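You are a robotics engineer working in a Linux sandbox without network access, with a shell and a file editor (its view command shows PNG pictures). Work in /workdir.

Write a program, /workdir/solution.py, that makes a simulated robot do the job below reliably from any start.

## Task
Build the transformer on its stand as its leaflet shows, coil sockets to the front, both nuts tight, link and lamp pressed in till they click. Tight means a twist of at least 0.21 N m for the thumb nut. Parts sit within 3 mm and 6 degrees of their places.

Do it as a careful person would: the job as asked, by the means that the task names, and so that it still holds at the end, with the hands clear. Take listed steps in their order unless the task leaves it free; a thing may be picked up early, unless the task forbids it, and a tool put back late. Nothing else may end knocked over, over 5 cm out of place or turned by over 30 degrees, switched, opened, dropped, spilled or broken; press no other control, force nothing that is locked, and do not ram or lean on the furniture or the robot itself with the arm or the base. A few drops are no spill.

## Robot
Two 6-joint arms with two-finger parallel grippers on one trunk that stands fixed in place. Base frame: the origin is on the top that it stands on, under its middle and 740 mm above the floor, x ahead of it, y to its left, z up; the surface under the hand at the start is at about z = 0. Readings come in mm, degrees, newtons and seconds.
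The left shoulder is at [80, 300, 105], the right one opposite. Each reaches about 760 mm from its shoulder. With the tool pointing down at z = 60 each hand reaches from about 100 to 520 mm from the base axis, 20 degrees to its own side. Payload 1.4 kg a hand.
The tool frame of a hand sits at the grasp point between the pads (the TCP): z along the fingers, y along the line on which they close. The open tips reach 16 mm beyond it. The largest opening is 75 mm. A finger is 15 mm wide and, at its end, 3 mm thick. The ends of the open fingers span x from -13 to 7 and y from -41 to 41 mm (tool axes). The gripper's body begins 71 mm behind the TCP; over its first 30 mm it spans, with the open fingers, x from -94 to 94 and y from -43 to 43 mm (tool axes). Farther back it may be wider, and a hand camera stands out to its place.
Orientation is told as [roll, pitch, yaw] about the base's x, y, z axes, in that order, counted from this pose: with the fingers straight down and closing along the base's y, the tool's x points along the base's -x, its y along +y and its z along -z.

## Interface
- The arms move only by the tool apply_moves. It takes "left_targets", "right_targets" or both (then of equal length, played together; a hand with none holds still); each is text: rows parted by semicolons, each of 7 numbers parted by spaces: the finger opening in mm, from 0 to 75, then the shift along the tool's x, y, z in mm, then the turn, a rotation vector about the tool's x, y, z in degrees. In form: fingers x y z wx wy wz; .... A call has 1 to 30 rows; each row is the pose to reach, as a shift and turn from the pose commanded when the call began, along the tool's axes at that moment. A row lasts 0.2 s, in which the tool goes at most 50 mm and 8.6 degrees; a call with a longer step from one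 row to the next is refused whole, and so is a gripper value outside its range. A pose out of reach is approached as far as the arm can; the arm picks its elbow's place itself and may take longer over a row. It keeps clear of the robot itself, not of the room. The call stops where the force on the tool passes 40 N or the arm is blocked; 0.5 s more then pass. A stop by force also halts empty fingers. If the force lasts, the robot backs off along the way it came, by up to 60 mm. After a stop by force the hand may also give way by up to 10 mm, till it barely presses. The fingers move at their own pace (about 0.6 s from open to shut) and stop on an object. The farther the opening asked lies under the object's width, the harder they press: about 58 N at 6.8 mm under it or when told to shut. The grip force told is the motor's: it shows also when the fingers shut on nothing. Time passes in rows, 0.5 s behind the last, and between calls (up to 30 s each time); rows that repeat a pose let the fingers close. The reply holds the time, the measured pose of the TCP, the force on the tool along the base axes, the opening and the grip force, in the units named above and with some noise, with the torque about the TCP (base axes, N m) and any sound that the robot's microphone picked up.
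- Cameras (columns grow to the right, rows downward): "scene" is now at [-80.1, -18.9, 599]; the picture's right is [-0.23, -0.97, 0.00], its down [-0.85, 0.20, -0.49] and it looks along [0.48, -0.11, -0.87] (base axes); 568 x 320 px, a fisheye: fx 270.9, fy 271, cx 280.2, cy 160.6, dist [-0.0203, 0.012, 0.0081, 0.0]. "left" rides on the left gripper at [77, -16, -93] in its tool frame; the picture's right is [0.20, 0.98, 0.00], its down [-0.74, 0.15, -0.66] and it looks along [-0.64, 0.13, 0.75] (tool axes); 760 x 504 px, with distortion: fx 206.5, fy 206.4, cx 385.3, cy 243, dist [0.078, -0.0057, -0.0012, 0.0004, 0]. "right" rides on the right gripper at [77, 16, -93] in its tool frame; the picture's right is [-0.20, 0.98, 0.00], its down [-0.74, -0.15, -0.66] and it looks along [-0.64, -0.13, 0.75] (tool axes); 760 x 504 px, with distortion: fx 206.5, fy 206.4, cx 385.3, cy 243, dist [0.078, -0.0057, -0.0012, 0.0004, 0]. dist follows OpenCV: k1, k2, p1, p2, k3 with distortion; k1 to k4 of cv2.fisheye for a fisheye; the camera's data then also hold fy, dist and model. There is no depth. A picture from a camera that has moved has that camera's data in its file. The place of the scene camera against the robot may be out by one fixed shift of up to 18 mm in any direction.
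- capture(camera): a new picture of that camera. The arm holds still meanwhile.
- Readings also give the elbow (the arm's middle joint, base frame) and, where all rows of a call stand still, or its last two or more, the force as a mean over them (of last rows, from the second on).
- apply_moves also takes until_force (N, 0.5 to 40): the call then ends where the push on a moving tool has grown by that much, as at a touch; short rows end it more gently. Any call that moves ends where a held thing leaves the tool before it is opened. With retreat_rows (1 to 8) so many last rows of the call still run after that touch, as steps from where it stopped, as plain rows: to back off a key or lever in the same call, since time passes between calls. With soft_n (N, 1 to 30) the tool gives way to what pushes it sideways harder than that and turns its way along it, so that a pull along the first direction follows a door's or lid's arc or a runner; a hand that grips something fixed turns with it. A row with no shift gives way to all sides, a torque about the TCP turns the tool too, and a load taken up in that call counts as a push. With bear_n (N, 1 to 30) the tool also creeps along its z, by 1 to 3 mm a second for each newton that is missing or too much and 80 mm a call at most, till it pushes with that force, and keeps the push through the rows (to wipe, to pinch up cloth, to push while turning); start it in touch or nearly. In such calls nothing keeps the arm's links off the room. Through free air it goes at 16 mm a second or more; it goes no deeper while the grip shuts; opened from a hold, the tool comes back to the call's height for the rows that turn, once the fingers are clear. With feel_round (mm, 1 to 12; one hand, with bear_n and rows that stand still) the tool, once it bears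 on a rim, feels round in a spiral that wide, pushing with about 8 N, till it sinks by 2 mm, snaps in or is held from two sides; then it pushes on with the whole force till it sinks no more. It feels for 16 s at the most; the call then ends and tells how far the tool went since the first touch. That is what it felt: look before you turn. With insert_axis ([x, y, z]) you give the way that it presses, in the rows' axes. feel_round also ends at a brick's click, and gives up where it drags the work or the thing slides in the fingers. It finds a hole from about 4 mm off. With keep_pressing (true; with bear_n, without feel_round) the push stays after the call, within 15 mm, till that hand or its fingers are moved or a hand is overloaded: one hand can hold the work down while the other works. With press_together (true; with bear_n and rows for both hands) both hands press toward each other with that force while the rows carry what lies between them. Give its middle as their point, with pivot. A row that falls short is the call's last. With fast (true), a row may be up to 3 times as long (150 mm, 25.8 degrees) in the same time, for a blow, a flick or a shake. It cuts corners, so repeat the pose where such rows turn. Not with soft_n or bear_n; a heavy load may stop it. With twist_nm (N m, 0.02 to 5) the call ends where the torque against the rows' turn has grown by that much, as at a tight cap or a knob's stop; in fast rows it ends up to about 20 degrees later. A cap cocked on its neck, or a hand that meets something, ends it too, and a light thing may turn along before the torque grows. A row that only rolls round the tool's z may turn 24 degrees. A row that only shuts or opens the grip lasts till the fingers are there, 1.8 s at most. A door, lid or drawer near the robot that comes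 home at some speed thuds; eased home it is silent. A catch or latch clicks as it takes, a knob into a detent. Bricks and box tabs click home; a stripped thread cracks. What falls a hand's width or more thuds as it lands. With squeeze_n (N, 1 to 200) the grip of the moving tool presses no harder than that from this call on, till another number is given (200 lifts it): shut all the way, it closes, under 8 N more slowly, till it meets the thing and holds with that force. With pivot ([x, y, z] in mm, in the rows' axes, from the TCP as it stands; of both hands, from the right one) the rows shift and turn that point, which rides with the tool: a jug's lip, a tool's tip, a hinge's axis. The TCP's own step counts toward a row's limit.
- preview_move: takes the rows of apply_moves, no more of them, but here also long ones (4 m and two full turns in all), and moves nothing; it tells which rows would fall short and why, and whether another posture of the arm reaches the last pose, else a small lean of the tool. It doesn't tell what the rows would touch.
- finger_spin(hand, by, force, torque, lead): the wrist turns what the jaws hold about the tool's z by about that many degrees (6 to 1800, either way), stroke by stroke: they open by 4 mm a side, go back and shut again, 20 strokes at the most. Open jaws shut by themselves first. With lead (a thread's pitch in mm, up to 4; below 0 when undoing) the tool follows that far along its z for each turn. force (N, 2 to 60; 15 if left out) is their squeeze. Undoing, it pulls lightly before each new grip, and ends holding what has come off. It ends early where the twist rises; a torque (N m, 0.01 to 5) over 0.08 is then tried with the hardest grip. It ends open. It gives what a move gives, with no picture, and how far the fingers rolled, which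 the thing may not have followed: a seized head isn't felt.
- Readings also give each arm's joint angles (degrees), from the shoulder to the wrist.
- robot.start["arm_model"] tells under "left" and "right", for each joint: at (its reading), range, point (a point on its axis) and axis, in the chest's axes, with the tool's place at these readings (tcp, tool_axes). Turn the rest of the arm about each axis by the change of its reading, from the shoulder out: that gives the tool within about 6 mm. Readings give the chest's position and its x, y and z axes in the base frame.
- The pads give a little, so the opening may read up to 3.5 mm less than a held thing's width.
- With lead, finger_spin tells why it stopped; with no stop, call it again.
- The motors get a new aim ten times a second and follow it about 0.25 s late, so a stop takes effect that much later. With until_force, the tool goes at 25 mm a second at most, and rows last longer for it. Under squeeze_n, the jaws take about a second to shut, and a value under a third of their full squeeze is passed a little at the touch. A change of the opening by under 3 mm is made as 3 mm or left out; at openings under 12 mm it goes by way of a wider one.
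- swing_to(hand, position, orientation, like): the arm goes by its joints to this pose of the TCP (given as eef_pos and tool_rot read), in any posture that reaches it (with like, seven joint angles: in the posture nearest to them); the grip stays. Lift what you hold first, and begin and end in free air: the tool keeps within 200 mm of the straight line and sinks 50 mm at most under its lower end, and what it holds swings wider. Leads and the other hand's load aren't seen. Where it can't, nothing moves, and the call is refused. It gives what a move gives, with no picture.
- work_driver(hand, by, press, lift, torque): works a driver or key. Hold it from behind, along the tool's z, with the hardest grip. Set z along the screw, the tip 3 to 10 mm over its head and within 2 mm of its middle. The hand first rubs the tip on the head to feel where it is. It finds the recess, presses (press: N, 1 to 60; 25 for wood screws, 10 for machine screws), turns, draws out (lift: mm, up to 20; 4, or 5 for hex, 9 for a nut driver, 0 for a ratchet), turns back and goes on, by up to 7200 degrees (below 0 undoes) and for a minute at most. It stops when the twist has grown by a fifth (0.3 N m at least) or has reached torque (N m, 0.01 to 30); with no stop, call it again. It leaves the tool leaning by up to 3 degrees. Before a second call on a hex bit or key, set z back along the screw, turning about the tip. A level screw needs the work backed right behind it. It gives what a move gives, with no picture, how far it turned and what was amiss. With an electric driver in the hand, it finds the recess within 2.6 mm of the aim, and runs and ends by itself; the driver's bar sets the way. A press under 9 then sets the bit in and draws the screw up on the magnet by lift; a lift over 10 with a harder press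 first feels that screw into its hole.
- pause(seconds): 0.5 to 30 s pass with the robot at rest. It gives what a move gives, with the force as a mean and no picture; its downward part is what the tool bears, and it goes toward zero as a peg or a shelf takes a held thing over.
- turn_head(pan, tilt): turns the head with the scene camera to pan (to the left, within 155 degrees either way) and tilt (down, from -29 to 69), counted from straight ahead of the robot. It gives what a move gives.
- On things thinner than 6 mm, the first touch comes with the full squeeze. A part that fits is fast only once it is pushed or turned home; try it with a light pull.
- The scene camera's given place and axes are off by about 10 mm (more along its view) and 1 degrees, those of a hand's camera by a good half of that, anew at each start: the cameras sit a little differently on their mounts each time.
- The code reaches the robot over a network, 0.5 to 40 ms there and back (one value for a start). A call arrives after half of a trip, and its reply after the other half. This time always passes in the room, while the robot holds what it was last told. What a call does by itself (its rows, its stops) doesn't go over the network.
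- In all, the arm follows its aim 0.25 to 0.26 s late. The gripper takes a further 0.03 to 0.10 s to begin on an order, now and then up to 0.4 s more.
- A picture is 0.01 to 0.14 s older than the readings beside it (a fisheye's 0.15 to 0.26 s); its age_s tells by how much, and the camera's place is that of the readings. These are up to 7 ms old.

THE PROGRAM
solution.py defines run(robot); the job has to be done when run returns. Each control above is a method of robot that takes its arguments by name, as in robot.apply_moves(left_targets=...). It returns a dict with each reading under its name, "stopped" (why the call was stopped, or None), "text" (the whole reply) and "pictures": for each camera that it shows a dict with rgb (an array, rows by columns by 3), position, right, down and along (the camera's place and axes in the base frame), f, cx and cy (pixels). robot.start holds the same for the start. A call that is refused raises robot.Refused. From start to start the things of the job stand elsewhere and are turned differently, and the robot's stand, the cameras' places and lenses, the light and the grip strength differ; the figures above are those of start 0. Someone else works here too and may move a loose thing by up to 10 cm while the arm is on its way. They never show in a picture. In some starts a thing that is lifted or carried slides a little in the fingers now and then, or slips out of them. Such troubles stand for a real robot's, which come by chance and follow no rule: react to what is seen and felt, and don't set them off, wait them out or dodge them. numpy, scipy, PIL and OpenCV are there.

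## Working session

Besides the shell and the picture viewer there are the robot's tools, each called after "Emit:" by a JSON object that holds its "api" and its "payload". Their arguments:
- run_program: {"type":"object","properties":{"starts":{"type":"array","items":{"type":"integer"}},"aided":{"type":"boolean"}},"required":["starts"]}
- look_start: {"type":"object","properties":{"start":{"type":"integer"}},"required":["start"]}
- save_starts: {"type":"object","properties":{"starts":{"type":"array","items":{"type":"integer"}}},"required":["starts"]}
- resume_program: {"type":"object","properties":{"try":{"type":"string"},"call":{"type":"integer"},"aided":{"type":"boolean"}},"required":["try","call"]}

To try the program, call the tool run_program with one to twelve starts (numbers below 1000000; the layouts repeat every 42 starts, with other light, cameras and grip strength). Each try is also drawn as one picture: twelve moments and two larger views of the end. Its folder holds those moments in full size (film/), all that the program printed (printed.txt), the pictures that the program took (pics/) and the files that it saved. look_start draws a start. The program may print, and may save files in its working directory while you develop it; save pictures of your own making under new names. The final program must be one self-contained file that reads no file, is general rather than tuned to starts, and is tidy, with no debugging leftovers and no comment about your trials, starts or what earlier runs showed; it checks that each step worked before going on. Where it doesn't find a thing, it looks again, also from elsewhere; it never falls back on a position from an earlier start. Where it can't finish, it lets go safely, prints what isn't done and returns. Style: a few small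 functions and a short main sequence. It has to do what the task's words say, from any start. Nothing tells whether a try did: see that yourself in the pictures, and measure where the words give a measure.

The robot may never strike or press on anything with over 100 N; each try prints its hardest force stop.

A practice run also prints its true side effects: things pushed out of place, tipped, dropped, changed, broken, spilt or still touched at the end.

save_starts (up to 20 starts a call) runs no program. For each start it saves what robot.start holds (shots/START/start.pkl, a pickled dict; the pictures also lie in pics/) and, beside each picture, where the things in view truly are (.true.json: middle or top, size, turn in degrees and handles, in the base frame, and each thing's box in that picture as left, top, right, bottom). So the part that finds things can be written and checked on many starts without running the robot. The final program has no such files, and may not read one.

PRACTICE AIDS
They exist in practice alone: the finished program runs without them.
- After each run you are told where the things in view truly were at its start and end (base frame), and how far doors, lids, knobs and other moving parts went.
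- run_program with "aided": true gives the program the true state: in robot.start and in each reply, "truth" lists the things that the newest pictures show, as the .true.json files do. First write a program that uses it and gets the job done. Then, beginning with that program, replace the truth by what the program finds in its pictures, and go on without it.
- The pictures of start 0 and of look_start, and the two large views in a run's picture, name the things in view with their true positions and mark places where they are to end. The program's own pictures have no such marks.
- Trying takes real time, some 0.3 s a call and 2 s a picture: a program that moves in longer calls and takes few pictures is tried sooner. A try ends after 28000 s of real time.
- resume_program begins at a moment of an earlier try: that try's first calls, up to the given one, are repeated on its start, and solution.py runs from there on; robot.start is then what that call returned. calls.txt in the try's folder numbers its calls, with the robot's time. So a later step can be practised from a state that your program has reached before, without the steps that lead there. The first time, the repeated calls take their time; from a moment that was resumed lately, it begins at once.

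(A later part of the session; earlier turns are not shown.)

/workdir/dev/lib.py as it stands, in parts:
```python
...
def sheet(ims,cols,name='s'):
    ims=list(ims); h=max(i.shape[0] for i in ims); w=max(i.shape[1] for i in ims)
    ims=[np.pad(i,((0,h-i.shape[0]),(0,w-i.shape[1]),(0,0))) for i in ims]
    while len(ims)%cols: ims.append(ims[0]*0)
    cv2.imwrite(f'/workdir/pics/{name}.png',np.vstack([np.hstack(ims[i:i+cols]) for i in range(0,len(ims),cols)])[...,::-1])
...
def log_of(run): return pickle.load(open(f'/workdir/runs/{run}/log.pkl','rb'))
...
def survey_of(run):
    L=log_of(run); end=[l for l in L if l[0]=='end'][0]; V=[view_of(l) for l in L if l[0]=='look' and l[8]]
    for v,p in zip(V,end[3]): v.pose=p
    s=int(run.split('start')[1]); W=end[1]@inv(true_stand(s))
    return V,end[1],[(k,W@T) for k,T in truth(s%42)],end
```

```bash
cd /workdir && cat src/e_terrain.py src/f_arm.py src/g_cell.py src/z_dev.py dev/x_survey.py dev/mk.sh
```

```text
# ---------------------------------------------------------------- obstacles

MAP_ORIGIN, MAP_SIZE = np.array([-250, -900]), (1050, 1800)


def cells_of(points):
    i, j = (np.int32(points[..., k] - MAP_ORIGIN[k] + .5).clip(0, MAP_SIZE[k] - 1) for k in (X, Y))
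    return i * MAP_SIZE[Y] + j


def disc(width):
    return cv2.getStructuringElement(cv2.MORPH_ELLIPSE, (int(width) | 1,) * 2)


def raised(ground, solids):
    """A copy of a height map with convex solids standing on it."""
    top = ground.copy()
    for corners in sorted(solids, key=lambda c: c[:, Z].max()):
        outline = cv2.convexHull(np.int32((corners[:, 1::-1] - MAP_ORIGIN[::-1]) * 8))
        cv2.fillConvexPoly(top, outline, float(corners[:, Z].max()), shift=3)
    return np.maximum(top, ground)


def robot_ground(bases):
    """Heights of the robot's own arm bases and mast, given where each arm's base frame truly lies."""
    solids = [apply(base, corners + SHOULDER[side] * [1, 1, 0]) for side, base in bases.items()
              for corners in (box(pm(33), pm(97), (0, 8)), rod(0, 0, (50, 0), (50, 170)))]
    solids += [apply(bases["right"], corners) for corners in (rod(30, 0, (48, 0), (48, 25)), rod(15, 0, (40, 0), (40, 600)))]
    return raised(np.zeros(MAP_SIZE, np.float32), solids)


def clutter(views, things):
    """Map of the places where the pictures show neither the bench nor one of the things."""
    chart = Chart(MAP_ORIGIN + np.array(MAP_SIZE) / 2, np.array(MAP_SIZE) / 2, 2.5, 1)
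    bare, seen = 0, 0
    for view in views:
        uv, shown = view.shows(apply(inv(view.pose), chart.points))
        shown &= ~chart.covered(view, things) & (norm(chart.points - view.pose[:3, 3], axis=-1) < 3 * view.pose[Z, 3])
        bench = np.zeros(shown.shape, np.uint8)
        bench[shown] = colour_scores(view, uv[shown], ["iron", "white", "green", "red", "blue", "beech"]).max(-1) < 0
        bare, seen = bare + np.int32(cv2.morphologyEx(bench, cv2.MORPH_OPEN, disc(3))), seen + shown
    return cv2.resize(np.uint8((seen > 0) & (bare <= seen / 4)), MAP_SIZE[::-1], interpolation=cv2.INTER_NEAREST)


def boards(cluttered, behind):
    """Heights of the big things: those behind the work are boards that lean back."""
    big = cv2.morphologyEx(cv2.morphologyEx(cluttered, cv2.MORPH_CLOSE, disc(7)), cv2.MORPH_OPEN, np.ones((80, 80)))
    back = np.arange(MAP_SIZE[X])[:, None] + MAP_ORIGIN[X] > behind
    return np.float32(np.where(back, np.cumsum(big * back, 0) * 2.8, big * 40).clip(0, 280))


class Terrain:
    """Height maps of the obstacles, grown by a few margins, each with a penalty for breaking it."""
    MARGINS = (1.5, .8, 1000), (4, 1.2, 30), (9, 6, 8), (18, 15, 2)

    def __init__(self, ground, things, litter):
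        self.top = raised(ground, [apply(T, corners) for shape, T in things for _, corners in shape.solids])
        self.layers = [(np.float32(litter).ravel() * 16, 20)]
        for wide, high, cost in self.MARGINS:
            grown = cv2.dilate(self.top, disc(2 * wide))
            self.layers.append(((grown + np.where(grown > 2, high, 1)).ravel(), cost))

    def penalty(self, points):
        """For each set of points, the sum of the penalties that it earns."""
        cells = cells_of(points)
        return sum(cost * (points[..., Z] < heights[cells]).any(-1) for heights, cost in self.layers)


# ---------------------------------------------------------------- an arm and its camera

class Calibration:
    """Where the hand truly is for given joint readings, learned from pictures of the stand.

    Its numbers: the base's displacement (6), joint offsets (6), the camera's displacement on its mount (6), sag (6).
    """
    MEAN = np.r_[np.zeros(18), 0, .05, .05, .5, .5, 0]
    SIGMA = np.r_[20, 20, 5, .8, .8, 1.5, .6, .6, .6, 2.5, 2.5, 2.5, 5.5, 5.5, 5.5, .5, .5, .5, .001, .05, .1, .25, .25, .001]
    NOISE = spread(.3, .3, .3, .08, .08, .08)

    def __init__(self, side, mount):
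        self.side, self.given_mount, self.sightings = side, mount, []
        self.numbers, self.covariance = self.MEAN, spread(*self.SIGMA)

    def base(self, numbers):
        return pose(SHOULDER[self.side]) @ twist(numbers[:6]) @ pose(-SHOULDER[self.side])

    def bend(self, q, numbers):
        return numbers[6:12] + numbers[18:] * own_weight(self.side, q)

    def mount(self):
        return self.given_mount @ twist(self.numbers[12:18])

    def tool(self, q, numbers=None):
        numbers = self.numbers if numbers is None else numbers
        return self.base(numbers) @ forward(self.side, q + self.bend(q, numbers))

    def camera(self, q, numbers=None):
        numbers = self.numbers if numbers is None else numbers
        return self.tool(q, numbers) @ self.given_mount @ twist(numbers[12:18])

    def joints(self, T):
        q = backward(self.side, inv(self.base(self.numbers)) @ T)
        return q - self.bend(q - self.bend(q, self.numbers), self.numbers)

    def doubt(self, q):
        """Covariance of the camera's pose."""
        back = inv(self.camera(q))
        J = np.stack([untwist(back @ self.camera(q, self.numbers + step)) / .01 for step in .01 * np.eye(24)], -1)
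        return J @ self.covariance @ np.swapaxes(J, -1, -2) + self.NOISE

    def learn(self, q, camera, information):
        weight = np.linalg.cholesky(inv(inv(information + 1e-4 * np.eye(6)) + self.NOISE)).T
        self.sightings.append((q, inv(camera), weight))
        qs, backs, weights = (np.array(column) for column in zip(*self.sightings))

        def misses(numbers):
            miss = (weights @ untwist(backs @ self.camera(qs, numbers))[..., None]).ravel()
            return np.r_[miss / (1 + (miss / 3) ** 2) ** .25, (numbers - self.MEAN) / self.SIGMA]
        solved = least_squares(misses, self.numbers, x_scale=self.SIGMA, max_nfev=12)
        self.numbers, self.covariance = solved.x, inv(solved.jac.T @ solved.jac)


FRICTION_LAG = np.array([.28, .45, .5, .3, .3, .4])
GEAR_PLAY = np.array([.14, 0, 0, 0, 0, 0])
OPEN = 75.
PALM_SHAPE = Shape([("iron", box((-100, 12), pm(62), (-100, -60)))])


class Arm:
    """Moves by joint angles. The joints trail their command, so it leads them by their friction and by a learned sag."""

    def __init__(self, robot, side):
        self.robot, self.side = robot, side
        self.way, self.sag, self.fix = np.zeros(6), np.zeros(6), EYE
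        self.opening, self.held, self.grip = OPEN, None, None
        self.read(robot.start)
        self.command = forward(side, self.q)
        self.model = Calibration(side, inv(self.command) @ given_pose(robot.start["pictures"][side]))

    def read(self, reply):
        rotation = Rotation.from_euler("xyz", reply[self.side + "_tool_rot"], degrees=True).as_matrix()
        self.q = backward(self.side, pose(reply[self.side + "_eef_pos"], rotation) @ DOWN) - GEAR_PLAY * self.way
        self.width, self.reply = reply[self.side + "_width"], reply

    def tool(self):
        return self.fix @ self.model.tool(self.q)

    def joints(self, T):
        return self.model.joints(inv(self.fix) @ T)

    def play(self, path, free=True, **options):
        """Run through joint angles, a row each. Returns why it ended early, or None."""
        last, stop = self.q, None
        for part in np.array_split(path, -(-len(path) // 30)):
            rows, ways = [], []
            for q in part:
                self.way, last = np.where(abs(q - last) > .004, np.sign(q - last), self.way), q
                rows.append(q + self.sag + (FRICTION_LAG + GEAR_PLAY) * self.way)
                ways.append(self.way)
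            aims = forward(self.side, np.array(rows))
            text = ";".join(" ".join(f"{v:.3f}" for v in (self.opening, *row)) for row in untwist(inv(self.command) @ aims))
            self.read(self.robot.apply_moves(**{self.side + "_targets": text}, **options))
            note("move", self, part[-1], rows[-1], options)
            self.command = aims[-1]
            stop = self.reply["stopped"] or ("out of reach" if "as far as the arm can" in self.reply["text"] else None)
            if stop:
                self.way = ways[norm(part - self.q, axis=1).argmin()]
                self.command = forward(self.side, self.q + self.sag + (FRICTION_LAG + GEAR_PLAY) * self.way)
                return stop
        if free:
            self.sag = self.sag + last - self.q
        return stop

    def paced(self, corners, speed=30.):
        """Rows along straight lines in joint space, which start and end gently."""
        fine = np.vstack([np.linspace(a, b, 20, endpoint=False) for a, b in zip([self.q] + list(corners), corners)] + [corners[-1]])
        tools = forward(self.side, fine)
        far, turned = apart(tools[:-1], tools[1:])
        length = np.r_[0, np.cumsum(np.maximum(far / speed, np.maximum(turned, abs(np.diff(fine, axis=0)).max(1)) / 6) + 1e-9)]
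        n = int(length[-1]) + 3
        steps = np.minimum(np.minimum(np.arange(1, n + 1), np.arange(n, 0, -1)), 2.5)
        at = np.cumsum(steps) / steps.sum() * length[-1]
        return np.stack([np.interp(at, length, column) for column in fine.T], 1)

    def camera(self):
        return self.tool() @ self.model.mount()

    def capture(self):
        view = View(self.robot.capture(camera=self.side)["pictures"][self.side], self.camera(), self.riders())
        view.joints = self.q
        return view

    def locate(self, view, stand, others, doubt, rounds):
        """Tell from the stand in a picture where the camera was. Returns whether that worked."""
        fit = align(view, [(STAND, inv(view.pose) @ stand)], view.pose, doubt, others, rounds)
        view.fit = fit
        if fit.share < .42 or fit.support < 60:
            return False
        view.pose = view.pose @ inv(fit.pose) @ view.pose
        if not self.held:
            self.model.learn(view.joints, view.pose, fit.information / 2)
        self.fix = view.pose @ inv(self.model.camera(view.joints))
        return True

    def calibrate(self, views, stand):
        """Go over the first pictures again, now that all of them tell roughly where each was taken."""
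        for _ in range(2):
            for view in views:
                view.pose = self.model.camera(view.joints)
            self.model.sightings = []
            views = [view for view in views if self.locate(view, stand, [], spread(5, 5, 5, 1, 1, 1), 2)]
        for view in views:
            view.pose = self.model.camera(view.joints)
        self.fix = EYE
        return views

    def riders(self):
        hand = inv(self.model.mount())
        riders = [(FINGER_SHAPE, hand @ np.diag([1, s, 1, 1]) @ shift(y=self.width / 2)) for s in pm(1)] + [(PALM_SHAPE, hand)]
        return riders + ([(self.held.shape, hand @ inv(self.grip))] if self.held else [])

    def body(self):
        points = hand_points(max(self.opening, self.width))
        return np.vstack([points, apply(inv(self.grip), np.vstack(self.held.shape.skins))]) if self.held else points

    def route(self, goal, terrain):
        """The corners of a clear way to the goal: straight if it can be, else over raised postures."""
        body, routes = self.body()[::2], [[goal]]
        for _ in range(80):
            lift = RNG.normal([0, -1, 0, 0, 0, 0], [.2, .3, .5, .5, .1, .1], (2, 6)) * RNG.uniform(0, 35, (2, 1))
            ends = np.linspace(self.q, goal, 101)[[RNG.integers(30), -1 - RNG.integers(30)]]
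            routes.append(list(np.clip(ends + lift, *LIMITS[self.side] * .93 + [[1], [0]])) + [goal])
        best = np.inf, None
        for length, corners in sorted(((abs(np.diff([self.q] + r, axis=0)).max(1).sum(), r) for r in routes), key=lambda r: r[0]):
            if length / 8 < best[0]:
                penalty = terrain.penalty(apply(self.fix @ self.model.tool(self.paced(corners, 9.)), body))
                best = min(best, (length / 8 + penalty.sum(), corners), key=lambda b: b[0])
        return best[1] if best[0] < 1000 else None

    def travel(self, goal, terrain):
        corners = self.route(goal, terrain)
        stop = self.play(np.vstack([self.paced(corners), goal])) if corners else "no clear way"
        if stop:
            raise Failed(f"the {self.side} arm did not get there: {stop}")


# ---------------------------------------------------------------- the things of the job

class Thing:
    def __init__(self, name, shape, rests):
        self.name, self.shape, self.rests = name, shape, rests
        self.pose, self.seated = None, False


def parts_list():
    return [Thing("holder", HOLDER, UPRIGHT), Thing("red coil", coil_shape("red"), UPRIGHT), Thing("blue coil", coil_shape("blue"), UPRIGHT),
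            Thing("core", CORE, UPRIGHT), Thing("yoke", YOKE, UPRIGHT), Thing("clamp bar", BAR, UPRIGHT), Thing("link", LINK, ON_FACE[:1]),
            Thing("first nut", NUT, UPRIGHT), Thing("second nut", NUT, UPRIGHT), Thing("lamp", LAMP, ON_FACE[:1])]


class Cell:
    """What is known about the bench, and the two arms that work on it."""

    def __init__(self, robot):
        self.robot, self.things = robot, parts_list()
        self.arms = {side: Arm(robot, side) for side in ("right", "left")}
        self.ground, self.bench, self.views = robot_ground(dict.fromkeys(self.arms, EYE)), {}, []
        self.litter = np.zeros(MAP_SIZE, np.uint8)
        self.stand = self.find_stand()
        self.ground = np.maximum(self.ground, boards(self.litter + 1, self.stand[X, 3] + 170) - 40)

    def find_stand(self):
        picture = self.robot.start["pictures"]["scene"]
        for pan in (-15, -45, 20, None):
            view = View(picture, given_pose(picture))
            view.table = bench_colour(view)
            rating, T = search([view], STAND, UPRIGHT, [], np.array([330, 0]), (200, 500), self.ground, np.arange(-45, 46, 5), 8)
            if rating > .2:
                return shift(*T[:2, 3]) @ turn(Z, untwist(T)[5])
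            if pan is not None:
                self.robot.turn_head(pan=pan, tilt=58)
                picture = self.robot.capture(camera="scene")["pictures"]["scene"]
        raise Failed("the stand is nowhere in sight")

    def known(self, *left_out):
        held = [arm.held for arm in self.arms.values()]
        return [(t.shape, t.pose) for t in self.things if t.pose is not None and t not in left_out and t not in held]

    def terrain(self, *left_out, floor=0):
        return Terrain(np.maximum(self.ground, floor), [(STAND, self.stand)] + self.known(*left_out), self.litter)

    def look(self, arm, rounds=1):
        view = arm.capture()
        view.table = self.bench[arm.side] = self.bench[arm.side] if arm.side in self.bench else bench_colour(view)
        if not arm.model.sightings:
            rating, T = search([view], STAND, UPRIGHT, [], self.stand[:3, 3], 130, self.ground, np.arange(-45, 46, 5), 12, 4)
            view.pose = self.stand @ inv(T) @ view.pose if rating > .15 else view.pose
        view.located = arm.locate(view, self.stand, self.known(), arm.model.doubt(arm.q) * (6 if arm.held else 2 * rounds), rounds)
        note("look", arm, view)
        return view

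    def viewpoints(self, arm, target, terrain):
        """Many raised postures that face the target, with their cameras' poses."""
        bearing = np.degrees(np.arctan2(*(target - SHOULDER[arm.side])[1::-1]))
        q = RNG.uniform([bearing - 50, -45, 35, -40, -30, -105], [bearing + 50, 45, 120, 10, 30, 105], (6000, 6))
        q[:, 3] += 180 - q[:, 1] - q[:, 2]
        tools = arm.model.tool(q)
        keep = np.flatnonzero((joint_room(arm.side, q) > 6) & (tools[:, Z, 3] > 150) & (tools[:, Z, 3] < 260) & (tools[:, X, 3] > 130))[:500]
        keep = keep[terrain.penalty(apply(tools[keep] - np.outer(EYE[Z], EYE[3]) * 30, hand_points(OPEN)[::4])) == 0]
        return q[keep], tools[keep] @ arm.model.mount()

    def survey(self, arm, count):
        """Look at the stand and the bench round it from postures that also teach the most about the arm."""
        terrain = self.terrain(floor=75)
        q, cameras = self.viewpoints(arm, self.stand[:3, 3], terrain)
        lens = View(self.robot.start["pictures"][arm.side], EYE, arm.riders())
        cells = Chart(self.stand[:3, 3] - [40, 0, 0], (240, 360), 30, 0).points.reshape(-1, 3)
        stand, bench = (sight_of(lens, cameras, points) for points in (apply(self.stand, STAND.corners), cells))
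        stand = stand.mean(1) ** .5 * (stand > 0).mean(1) ** 3
        unseen, views = np.ones(len(cells)), []
        for _ in range(count):
            lesson = np.linalg.slogdet(arm.model.doubt(q) / Calibration.NOISE.diagonal())[1] if views else 30
            gain = (lesson + 4) * stand + 40 * (bench * unseen).mean(1) * bool(views) - abs(q - arm.q).max(1) / 60
            best = gain.argmax()
            arm.travel(q[best], terrain)
            views.append(self.look(arm, 3))
            unseen, stand[best] = unseen * (1 - .8 * bench[best]), 0
        views = arm.calibrate(views, self.stand)
        if len(views) < 4:
            raise Failed(f"the {arm.side} hand's camera does not find the stand")
        self.views += views

    def map_ground(self):
        bases = {side: arm.model.base(arm.model.numbers) for side, arm in self.arms.items()}
        cluttered = clutter(self.views, [(STAND, self.stand)] + self.known())
        self.ground = np.maximum(robot_ground(bases), boards(cluttered, self.stand[X, 3] + 150))
        self.litter = cv2.dilate(cv2.morphologyEx(cluttered, cv2.MORPH_OPEN, disc(8)), disc(6))

    def park(self, arm):
        out = 1 if arm.side == "left" else -1
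        arm.travel(np.array([60. * out, -10, 85, 78, 0, 0]), self.terrain(floor=75))


def sight_of(lens, cameras, points):
    """How well each camera pose would show each point, from 0 to 1."""
    local = apply(inv(cameras), points)
    return lens.shows(local)[1] * np.minimum(1, 300 ** 2 * cameras[:, None, Z, 3] / norm(local, axis=-1) ** 3)


# ---- development only
import pickle, time
np.set_printoptions(precision=2, suppress=True, linewidth=170)
LOG = []
def note(kind, *a):
    if kind == "move":
        arm, want, cmd, options = a
        LOG.append((kind, arm.side, want, cmd, arm.q, arm.sag, arm.way, arm.tool(), options, {k: v for k, v in arm.reply.items() if k != "pictures"}))
    elif kind == "look":
        arm, view = a
        LOG.append((kind, arm.side, view.picture, view.pose, view.table, arm.q, arm.width, arm.model.mount(), view.located, view.fit.share, view.fit.support,
                    (arm.held.name, arm.grip) if arm.held else None))
    else:
        LOG.append((kind,) + a)
        print(kind, *a)
def run(robot):
    try:
        cell = Cell(robot); R, L = cell.arms['right'], cell.arms['left']
        for arm, n in ((R, 8), (L, 7)):
            t = time.process_time(); cell.survey(arm, n); cell.park(arm)
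            print(np.array([l[9] for l in LOG if l[0] == "look" and l[1] == arm.side]))
        LOG.append(('end', cell.stand, {s: (a.model.numbers, a.model.covariance, a.model.sightings, a.model.given_mount) for s, a in cell.arms.items()}, [v.pose for v in cell.views]))
    finally:
        pickle.dump(LOG, open('log.pkl', 'wb'))
#!/bin/bash
cat /workdir/src/[a-z]_*.py "$@" > /workdir/solution.py && python -m py_compile /workdir/solution.py
```

```bash
cd /workdir && cat dev/lib.py dev/u7.py && ls start0/pics shots/0 shots/0/pics && cat shots/0/pics/000_scene.true.json | head -c 3000
```

```text
import glob,pickle,json,sys,time
for _f in sorted(glob.glob('/workdir/src/[a-y]_*.py')): exec(compile(open(_f).read(),_f,'exec'))
np.set_printoptions(precision=2,suppress=True,linewidth=170)
def load(s): return pickle.load(open(f'/workdir/shots/{s}/start.pkl','rb'))
def truth_pose(x):
    n=x['name']; c=x['centre']; y=x.get('yaw',0)
    kind=[k for k in('core','coil','yoke','bar','nut','link','lamp','holder') if k in n.split()]
    if not kind: return None
    kind=kind[0]; T=pose(c)@turn(2,y-90)
    if kind=='coil': return n.split()[0],pose((c[0],c[1],c[2]-23))@turn(2,y+90)@shift(10.5,0,0)
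    if x['tilt']>45: T=T@turn(1,90)
    T=T@shift(0,0,-x['size'][2]/2)
    if kind=='nut': T[2,3]-=.5
    return kind,T
def truth(s):
    out={}
    for f in sorted(glob.glob(f'/workdir/shots/{s}/pics/*.true.json')):
        for x in json.load(open(f))['things']:
            p=truth_pose(x)
            if p: out[(p[0],tuple(x['centre']))]=p
    return list(out.values())
SH=dict(core=CORE,yoke=YOKE,bar=BAR,nut=NUT,link=LINK,lamp=LAMP,holder=HOLDER,red=coil_shape('red'),blue=coil_shape('blue'),stand=STAND)
def draw(view,items,scale=1,gam=.7,flip=False):
    im=cv2.resize((255*(view.picture['rgb']/255.)**gam).astype(np.uint8),None,fx=scale,fy=scale,interpolation=cv2.INTER_CUBIC)
    for m,T in items:
        for u in view.edges(m,T,[b for b in items if b[1] is not T])[1]:
            x,y=((u+.5)*scale-.5).round().astype(int); im[y,x]=(0,255,0)
    return im[::-1,::-1].copy() if flip else im
def sheet(ims,cols,name='s'):
    ims=list(ims); h=max(i.shape[0] for i in ims); w=max(i.shape[1] for i in ims)
    ims=[np.pad(i,((0,h-i.shape[0]),(0,w-i.shape[1]),(0,0))) for i in ims]
    while len(ims)%cols: ims.append(ims[0]*0)
    cv2.imwrite(f'/workdir/pics/{name}.png',np.vstack([np.hstack(ims[i:i+cols]) for i in range(0,len(ims),cols)])[...,::-1])
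STANDS=pickle.load(open('/workdir/dev/stands.pkl','rb'))
def true_stand(s):
    p=STANDS[s%42][:2,3]; return shift(round((p[0]-335.5)/50)*50+335.5,round((p[1]+70)/50)*50-70,0)
def log_of(run): return pickle.load(open(f'/workdir/runs/{run}/log.pkl','rb'))
def view_of(l):
    hand=inv(l[7]); r=[(FINGER_SHAPE, hand @ np.diag([1, s, 1, 1]) @ shift(y=l[6] / 2)) for s in pm(1)] + [(PALM_SHAPE, hand)]
    v=View(l[2],l[3],r); v.table=l[4]; v.side=l[1]; return v
def survey_of(run):
    L=log_of(run); end=[l for l in L if l[0]=='end'][0]; V=[view_of(l) for l in L if l[0]=='look' and l[8]]
    for v,p in zip(V,end[3]): v.pose=p
    s=int(run.split('start')[1]); W=end[1]@inv(true_stand(s))
    return V,end[1],[(k,W@T) for k,T in truth(s%42)],end
from lib import *
def note(*a): pass
import lib; lib.note=note
def replay(run):
    L=[l for l in log_of(run) if l[0]=='look']; s=int(run.split('start')[1])
    class R: start=load(s%42)
    c=Cell(R); c.stand=[l for l in log_of(run) if l[0]=='end'][0][1]
    for side,a in c.arms.items():
        vs=[]
        for l in L:
            if l[1]==side:
                R.capture=lambda camera:{'pictures':{camera:l[2]}}; a.q=l[5]; vs.append(c.look(a,3))
        first=np.array([v.fit.share for v in vs]); vs=a.calibrate(vs,c.stand); c.views+=vs
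        print(' ',side,first,np.array([v.fit.share for v in vs]),a.model.numbers[[0,1,2,3,4,5,12,13,14]].round(1))
    W=c.stand@inv(true_stand(s))
    return c,[(k,W@T) for k,T in truth(s%42)]
for run in sys.argv[1:]:
    print(run); t0=time.time(); c,tr=replay(run); V=c.views; S=c.stand
    pickle.dump(([(v.picture,v.pose,v.table) for v in V],),open('/dev/null','wb'))
    c.map_ground(); out=[]; E=[]
    for t in c.things:
        rests=[resting(t.shape,r) for r in t.rests]+([resting(t.shape,EYE,5)] if t.name=='link' else []); TRIED.clear()
        r,T=search(V,t.shape,rests,[(STAND,S)]+c.known(),S[:3,3]-[30,0,0],(290,400),c.ground)
        if T is None: print(t.name,'none'); continue
        t.pose=T; key=[k for k in SH if k in t.name.split()][0]
        m=apply(T,t.shape.middle[None])[0]; e=[(apply(G,t.shape.middle[None])[0]-m,G) for k,G in tr if k==key]
        rival=max([x[0] for x in TRIED if norm(x[1]-m)>25]+[0])
        if not e: out.append(f'{key} {r:.2f}/{rival:.2f} ?'); continue
        d,G=min(e,key=lambda e:norm(e[0])); a=(np.degrees(np.arctan2(*G[1::-1,1])-np.arctan2(*T[1::-1,1]))+180)%360-180
        a=0 if key=='nut' else a if key in('red','blue','lamp') or key=='link' and m[2]<10 else (a+90)%180-90
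        out.append(f'{key} {r:.2f}/{rival:.2f}'+(f' BAD {d.round()} {a:.0f}' if norm(d)>3 or abs(a)>3 else '')); E.append(norm(d))
    print('  ',', '.join(out),round(np.median(E),1),round(time.time()-t0))
shots/0:
pics
start.pkl

shots/0/pics:
000_left.json
000_left.png
000_left.true.json
000_right.json
000_right.png
000_right.true.json
000_scene.json
000_scene.png
000_scene.true.json

start0/pics:
000_left.json
000_left.png
000_right.json
000_right.png
000_scene.json
000_scene.png
{"time_s": 0.0, "things": [{"name": "iron core", "centre": [137.0, 50.0, 35.0], "size": [90.0, 20.0, 70.0], "yaw": -46.0, "tilt": 0, "foot_top_z": [0.0, 70.0], "box": [211, 192, 249, 238]}, {"name": "red coil", "centre": [189.0, -121.0, 23.0], "size": [48.0, 69.0, 46.0], "yaw": 16.0, "tilt": 0, "foot_top_z": [0.0, 46.0], "box": [283, 167, 316, 199]}, {"name": "blue coil", "centre": [234.0, 68.0, 23.0], "size": [48.0, 69.0, 46.0], "yaw": -63.0, "tilt": 0, "foot_top_z": [0.0, 46.0], "box": [201, 163, 234, 200]}, {"name": "iron yoke", "centre": [475.0, -247.0, 10.0], "size": [90.0, 20.0, 20.0], "yaw": -114.0, "tilt": 0, "foot_top_z": [0.0, 20.0], "box": [298, 85, 328, 98]}, {"name": "clamp bar", "centre": [450.0, -38.0, 6.0], "size": [180.0, 24.0, 12.0], "yaw": 66.0, "tilt": 0, "foot_top_z": [0.0, 12.0], "box": [216, 103, 278, 119]}, {"name": "thumb nut", "centre": [327.0, 95.0, 8.0], "size": [30.0, 30.0, 15.0], "yaw": -104.0, "tilt": 0, "foot_top_z": [0.0, 15.0], "box": [200, 149, 211, 161]}, {"name": "thumb nut", "centre": [208.0, -203.0, 8.0], "size": [30.0, 30.0, 15.0], "yaw": -85.0, "tilt": 0, "foot_top_z": [0.0, 15.0], "box": [323, 163, 335, 176]}, {"name": "yellow bridging link", "centre": [288.0, -216.0, 6.0], "size": [30.0, 12.0, 36.0], "yaw": 86.0, "tilt": 90, "foot_top_z": [0.0, 12.0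], "box": [316, 136, 329, 149]}, {"name": "white lamp block", "centre": [336.0, -303.0, 8.0], "size": [30.0, 16.0, 50.0], "yaw": 133.0, "tilt": 90, "foot_top_z": [0.0, 16.0], "box": [338, 116, 356, 129]}, {"name": "small beech holder", "centre": [386.0, -268.0, 10.0], "size": [112.0, 44.0, 20.0], "yaw": -101.0, "tilt": 0, "foot_top_z": [0.0, 20.0], "box": [309, 102, 351, 120]}, {"name": "green patch lead", "centre": [368.0, 267.0, 3.0], "corners": [[287.0, 287.0, 6.0], [287.0, 247.0, 6.0], [435.0, 252.0, 2.0], [436.0, 282.0, 2.0]], "top_z": 6.0, "box": [141, 137, 157, 183]}, {"name": "red patch lead", "centre": [368.0, 345.0, 3.0], "corners": [[287.0, 365.0, 6.0], [287.0, 325.0, 6.0], [433.0, 331.0, 2.0], [434.0, 365.0, 2.0]], "top_z": 6.0, "box": [117, 143, 133, 189]}, {"name": "green banana plug", "centre": [261.0, 287.0, 6.0], "size": [12.0, 12.0, 50.0], "yaw": -90.0, "tilt": 90, "foot_top_z": [0.0, 12.0], "box": [138, 183, 144, 202]}, {"name": "red banana plug", "centre": [261.0, 325.0, 6.0], "size": [12.0, 12.0, 50.0], "yaw": -90.0, "tilt": 90, "foot_top_z": [0.0, 12.0], "box": [126, 186, 132, 204]}, {"name": "green banana plug", "centre": [261.0, 247.0, 6.0], "size": [12.0, 12.0, 50.0], "yaw": -90.0, "tilt": 90, "foot_top_z": [0.0, 12.0], "box": [152, 180, 157, 199]}, {"name": "red banana plug", "centre": [261.0, 365.0, 6.0], "size": [12.0, 12.0, 50.0], "yaw": -90.0, "tilt": 90, "foot_top_z": [0.0, 12.0], "box": [115, 189, 121, 207]}]}
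```

View /workdir/start0/pics/000_scene.png

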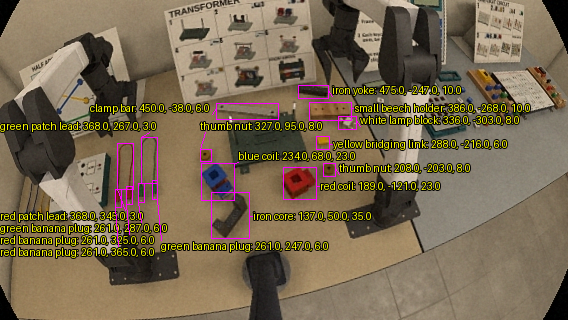

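```bash
cd /workdir && ls runs/009_start5 runs/009_start5/film pics; cat runs/009_start5/calls.txt | head -20
```

```text
pics:
l006.png
l015.png
l017.png
s.png
sheet0.png
sheet12.png
sheet18.png
sheet24.png
sheet30.png
sheet36.png
sheet6.png
top0.png
top21.png

runs/009_start5:
calls.txt
film
film.png
log.pkl
pics
printed.txt
solution.py

runs/009_start5/film:
00_0s.png
01_12s.png
02_20s.png
03_27s.png
04_33s.png
05_42s.png
06_51s.png
07_58s.png
08_63s.png
09_71s.png
10_80s.png
11_80s.png
1 4.3 s apply_moves
2 4.3 s capture
3 12.0 s apply_moves
4 12.0 s capture
5 15.6 s apply_moves
6 15.6 s capture
7 20.2 s apply_moves
8 24.2 s apply_moves
9 24.2 s capture
10 26.8 s apply_moves
11 26.8 s capture
12 29.7 s apply_moves
13 29.7 s capture
14 33.4 s apply_moves
15 33.4 s capture
16 36.2 s apply_moves
17 36.2 s capture
18 41.9 s apply_moves
19 45.4 s apply_moves
20 45.4 s capture
```

```bash
cd /workdir/dev && cat > v1.py <<'E'
from lib import *
V,S,tr,end=survey_of('009_start5')
L=[l for l in log_of('009_start5') if l[0]=='look']
sheet([ (255*(L[i][2]['rgb']/255.)**.7).astype(np.uint8) for i in (0,1,3,9)],2)
for l in L: print(l[1],l[5],l[9],l[10])
E
python v1.py
```

```text
right [ 28.19  31.57  56.68  69.06 -26.13  39.23] 0.4336326630163097 212.03128381353412
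right [ 66.     1.39  97.45  78.51  20.42 -67.98] 0.6922000182972324 320.5330790583732
right [ 46.23  -7.53 107.66  44.13   2.37 -99.78] 0.6517626028868054 354.0317642318531
right [ 14.43  11.52  74.38  81.27 -16.51  57.29] 0.5512696906406415 247.66497541786225
right [35.83  4.8  93.5  64.06 -6.7  83.93] 0.7355649206941582 364.5543194180789
right [ 20.53 -21.19 115.09  46.06 -17.65 101.44] 0.7490074754950794 316.28544883566633
right [30.18 22.66 60.57 57.39 -2.8  78.87] 0.5944856314866485 334.2468074541302
right [ 15.38  25.75  58.52  77.04 -18.49  80.27] 0.6772512822116373 422.87593312752495
left [-28.25  20.8   71.33  74.32  21.17 -42.77] 0.6846184609116733 397.51121130615803
left [-64.24  25.42  64.79  69.1  -15.08  79.81] 0.6233738632857746 302.0356220410757
left [-72.63   0.99  92.46  77.98 -20.62  99.54] 0.689312232039493 368.50769865469056
left [-63.63  37.41  44.6   80.28  -8.15  -8.41] 0.7175133291555725 457.59342345705005
left [-32.75  37.19  38.    66.65  27.5  -51.6 ] 0.5442376272886672 233.17758322034553
left [-48.86   7.85  91.85  54.86  -9.63 -75.51] 0.6052289004288094 385.50210325725646
left [-49.28  14.47  81.18  74.08   4.48 -83.93] 0.7240036723805737 436.6943516397387
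```

View /workdir/pics/s.png

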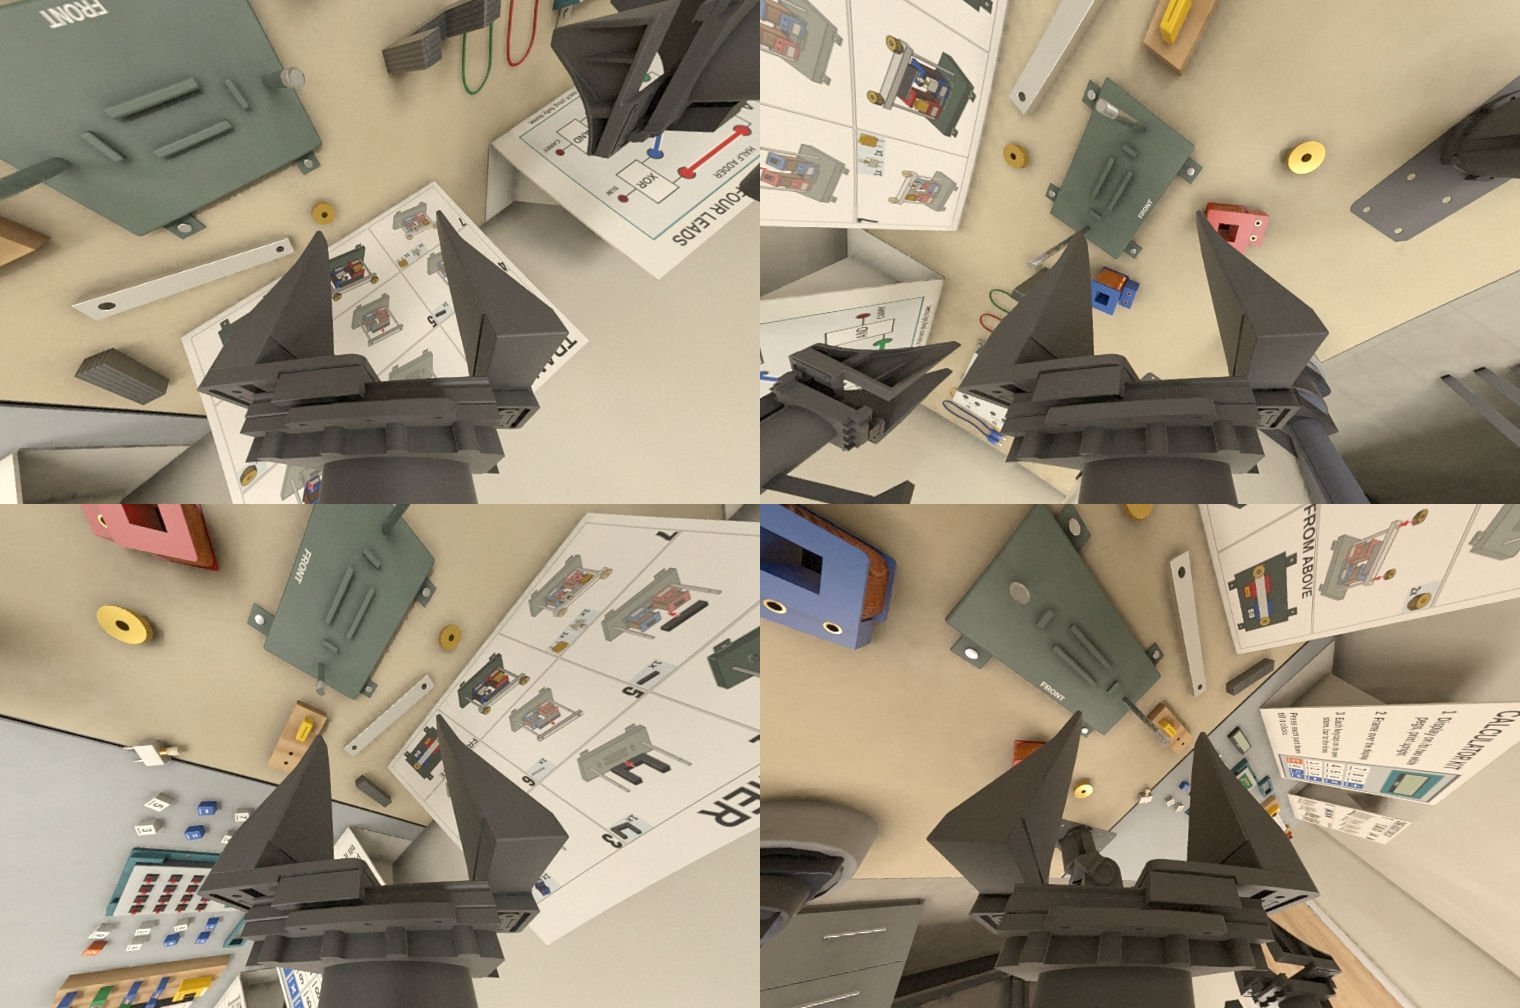

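```bash
cd /workdir/dev && cat > v2.py <<'E'
from lib import *
for run in ('009_start5','009_start21'):
    for l in log_of(run):
        if l[0]=='move': print(l[1][0],l[2].round(),'err',l[2]-l[4],'sag',l[5],l[6].astype(int), l[9][l[1]+'_contact_force'])
print(l[9]['text'])
E
python v2.py
```

```text
r [ 28.  32.  57.  69. -26.  39.] err [-0.08 -0.04  0.35  0.02 -0.09  0.05] sag [0. 0. 0. 0. 0. 0.] [ 1  1 -1 -1 -1  1] [-4.5, -1.5, -1.4]
r [ 66.   1.  97.  78.  21. -68.] err [-0.06  0.09 -0.63 -0.15  0.25  0.  ] sag [-0.08 -0.04  0.35  0.02 -0.09  0.05] [ 1 -1  1  1  1 -1] [0.8, 1.3, 1.6]
r [  47.   -8.  108.   44.    2. -100.] err [ 0.29 -0.07  0.17  0.08 -0.27  0.  ] sag [-0.14  0.05 -0.27 -0.14  0.16  0.05] [-1 -1  1 -1 -1 -1] [0.8, 2.7, 1.6]
r [ 29.   3.  90.  64.  -8. -15.] err [-0.15 -0.32  0.44 -0.19  0.03 -0.11] sag [ 0.14 -0.01 -0.1  -0.06 -0.11  0.06] [-1  1 -1  1 -1  1] [-5.9, -1.8, -4.3]
r [ 14.  12.  74.  81. -17.  57.] err [-0.04  0.17 -0.01  0.11 -0.02 -0.03] sag [ 0.14 -0.01 -0.1  -0.06 -0.11  0.06] [-1  1 -1  1 -1  1] [-5.0, -0.7, -5.3]
r [36.  5. 93. 64. -7. 84.] err [-0.22 -0.07 -0.38  0.16  0.15 -0.31] sag [ 0.11  0.15 -0.12  0.05 -0.13  0.03] [ 1 -1  1 -1  1  1] [2.3, 1.7, 2.3]
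r [ 21. -21. 115.  46. -18. 102.] err [ 0.15 -0.04  0.39 -0.25 -0.29  0.16] sag [-0.11  0.09 -0.5   0.21  0.02 -0.29] [-1 -1  1 -1 -1  1] [2.4, 0.5, 2.5]
r [30. 23. 60. 58. -2. 79.] err [ 0.03  0.39 -0.52  0.56  0.58  0.08] sag [ 0.04  0.04 -0.11 -0.04 -0.27 -0.13] [ 1  1 -1  1  1 -1] [-4.2, -3.3, -3.8]
r [ 15.  25.  60.  76. -19.  80.] err [-0.16 -0.58  1.22 -0.87 -0.75 -0.18] sag [ 0.07  0.43 -0.62  0.52  0.3  -0.04] [-1  1 -1  1 -1  1] [-5.0, -0.8, -2.1]
r [-60. -10.  85.  78.   0.   0.] err [-0.05  0.16 -0.8   0.24  0.34  0.08] sag [-0.09 -0.15  0.59 -0.35 -0.45 -0.22] [-1 -1  1  1  1 -1] [1.1, -0.1, -1.6]
l [-28.  20.  72.  74.  21. -43.] err [-0.03 -0.35  0.87 -0.42  0.11 -0.19] sag [0. 0. 0. 0. 0. 0.] [-1 -1 -1 -1  1 -1] [0.3, 1.0, -3.1]
l [-51.   9.  75.  71.   1.  21.] err [-0.03  0.36 -0.75  0.45 -0.25  0.26] sag [-0.03 -0.35  0.87 -0.42  0.11 -0.19] [-1  1 -1 -1 -1  1] [-3.0, 3.5, -3.3]
l [-64.  26.  64.  69. -15.  80.] err [ 0.23  0.38 -0.97  0.37 -0.24  0.11] sag [-0.03 -0.35  0.87 -0.42  0.11 -0.19] [-1  1  1 -1 -1  1] [-1.4, 3.9, -1.0]
l [-73.   1.  92.  78. -21.  99.] err [-0.21  0.03 -0.07  0.04 -0.1  -0.13] sag [ 0.2   0.03 -0.1  -0.05 -0.14 -0.07] [-1 -1  1  1 -1  1] [1.0, -3.1, 1.8]
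l [-64.  38.  45.  80.  -8.  -8.] err [-0.09  0.29  0.22  0.02  0.18  0.09] sag [-0.01  0.06 -0.17 -0.01 -0.24 -0.21] [ 1  1 -1  1  1 -1] [0.8, -1.4, 1.9]
l [-33.  36.  39.  66.  28. -51.] err [-0.07 -0.97  1.03 -0.8   0.16  0.13] sag [-0.1   0.35  0.05  0.01 -0.06 -0.12] [ 1 -1 -1 -1  1 -1] [5.7, -3.1, 2.7]
l [-49.   9.  90.  56. -10. -76.] err [-0.05  0.91 -1.55  1.04 -0.46 -0.26] sag [-0.18 -0.62  1.08 -0.79  0.09  0.01] [-1  1  1 -1 -1 -1] [1.3, -0.5, 2.0]
l [-49.  14.  82.  74.   5. -84.] err [ 0.2  -0.14  0.39 -0.29  0.14  0.15] sag [-0.23  0.29 -0.47  0.26 -0.37 -0.26] [-1  1 -1  1  1 -1] [-3.1, 2.8, -1.7]
l [ 60. -10.  85.  78.   0.   0.] err [-0.1   0.1  -0.56 -0.14  0.82  0.05] sag [-0.03  0.15 -0.09 -0.03 -0.23 -0.1 ] [ 1 -1  1  1 -1  1] [1.5, -0.1, 0.2]
r [31. -2. 95. 68. -6. 57.] err [-0.16 -0.16  0.08 -0.29 -0.08  0.06] sag [0. 0. 0. 0. 0. 0.] [ 1  1  1 -1 -1  1] [0.6, -0.9, 1.1]
r [ 54. -16. 106.  78.  10.  -5.] err [ 0.3  -0.11 -0.09  0.34  0.06  0.24] sag [-0.16 -0.16  0.08 -0.29 -0.08  0.06] [ 1  1  1  1  1 -1] [1.3, -0.2, 1.7]
r [ 69.   1.  97.  78.  21. -68.] err [-0.03  0.02 -0.05  0.46 -0.04 -0.02] sag [-0.16 -0.16  0.08 -0.29 -0.08  0.06] [ 1  1 -1 -1  1 -1] [0.2, -0.8, -0.4]
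r [  50.   -8.  108.   44.    2. -100.] err [ 0.07  0.03  0.01 -0.42  0.02 -0.34] sag [-0.19 -0.14  0.03  0.17 -0.12  0.04] [-1 -1  1 -1 -1 -1] [1.6, 3.1, 2.4]
r [ 46.  13.  77.  64.   4. -16.] err [ 0.09  0.08  0.09  0.04 -0.16 -0.03] sag [-0.12 -0.11  0.04 -0.25 -0.09 -0.3 ] [-1  1 -1  1  1  1] [0.5, 1.5, 1.1]
r [43. 32. 50. 82.  5. 57.] err [0.25 0.15 0.33 0.03 0.   0.3 ] sag [-0.12 -0.11  0.04 -0.25 -0.09 -0.3 ] [-1  1 -1  1  1  1] [-4.1, -3.2, -3.7]
r [ 21. -19. 116.  64. -22.  78.] err [ 0.05 -0.02 -0.37  0.07  0.11 -0.08] sag [ 0.13  0.03  0.37 -0.22 -0.09 -0.  ] [-1 -1  1 -1 -1  1] [1.6, 1.4, 2.4]
r [ 24. -21. 115.  46. -18. 102.] err [-0.05  0.16  0.22 -0.29  0.2   0.12] sag [ 0.19  0.01 -0.   -0.15  0.02 -0.08] [ 1 -1 -1 -1  1  1] [0.2, -1.8, -0.3]
r [64.  6. 88. 57. 26. 51.] err [-0.13 -0.26  0.09  0.24  0.11  0.23] sag [ 0.14  0.17  0.22 -0.44  0.22  0.04] [ 1  1 -1  1  1 -1] [0.0, -3.6, -1.2]
r [ 19.  25.  60.  76. -19.  80.] err [ 0.02  0.33 -0.51  0.42 -0.59 -0.63] sag [ 0.01 -0.09  0.31 -0.2   0.34  0.27] [-1  1 -1  1 -1  1] [-5.8, -1.6, -2.5]
r [-60. -10.  85.  78.   0.   0.] err [ 0.09 -0.15  0.06 -0.11  0.14  0.48] sag [ 0.02  0.24 -0.2   0.22 -0.25 -0.36] [-1 -1  1  1  1 -1] [0.7, -1.1, 0.9]
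l [-32.  20.  72.  74.  21. -43.] err [ 0.04 -0.2  -0.58 -0.01  0.   -0.08] sag [0. 0. 0. 0. 0. 0.] [-1  1  1 -1  1 -1] [-3.4, 1.9, -2.9]
l [-56. -11.  83.  64.   0.  32.] err [ 0.28  0.36  0.35 -0.14  0.26 -0.02] sag [ 0.04 -0.2  -0.58 -0.01  0.   -0.08] [-1 -1  1 -1 -1  1] [2.0, -2.6, 5.0]
l [-75.   8.  87.  58. -27. 103.] err [ 0.16  0.21  0.59 -0.02 -0.12  0.1 ] sag [ 0.04 -0.2  -0.58 -0.01  0.   -0.08] [-1  1 -1  1 -1  1] [0.9, 3.0, -2.7]
l [-76.   1.  92.  78. -21.  99.] err [-0.1   0.07 -0.2   0.06  0.22 -0.09] sag [ 0.2   0.01  0.01 -0.03 -0.11  0.02] [-1 -1  1  1  1 -1] [0.4, -1.5, 1.6]
l [-62.  36.  40.  76. -10.  85.] err [-0.06  0.08  0.27  0.21  0.14  0.15] sag [ 0.1   0.07 -0.2   0.04  0.11 -0.08] [ 1  1 -1 -1  1 -1] [-4.1, 6.1, -3.5]
l [-67.  38.  45.  80.  -8.  -8.] err [ 0.05 -0.48 -0.04 -0.63  0.1  -0.26] sag [0.04 0.16 0.07 0.25 0.25 0.08] [-1  1  1 -1 -1 -1] [-2.5, 6.0, -3.6]
l [-36.  36.  39.  66.  28. -51.] err [-0.19  0.41 -0.25  0.88 -0.28  0.18] sag [ 0.08 -0.32  0.03 -0.38  0.35 -0.19] [ 1 -1 -1 -1  1 -1] [3.5, -3.8, 2.6]
l [-53.  14.  82.  74.   5. -84.] err [ 0.31 -0.11 -0.22 -0.34  0.01  0.18] sag [-0.1   0.09 -0.22  0.5   0.07 -0.01] [-1 -1  1  1 -1 -1] [4.0, -3.1, 1.0]
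l [ 60. -10.  85.  78.   0.   0.] err [-0.23 -0.07  0.17 -0.3   0.44 -0.51] sag [ 0.2  -0.02 -0.44  0.16  0.08  0.17] [ 1 -1  1  1 -1  1] [2.3, 0.7, 1.4]Traceback (most recent call last):
  File "/workdir/dev/v2.py", line 5, in <module>
    print(l[9]['text'])
          ~^^^
IndexError: tuple index out of range
```

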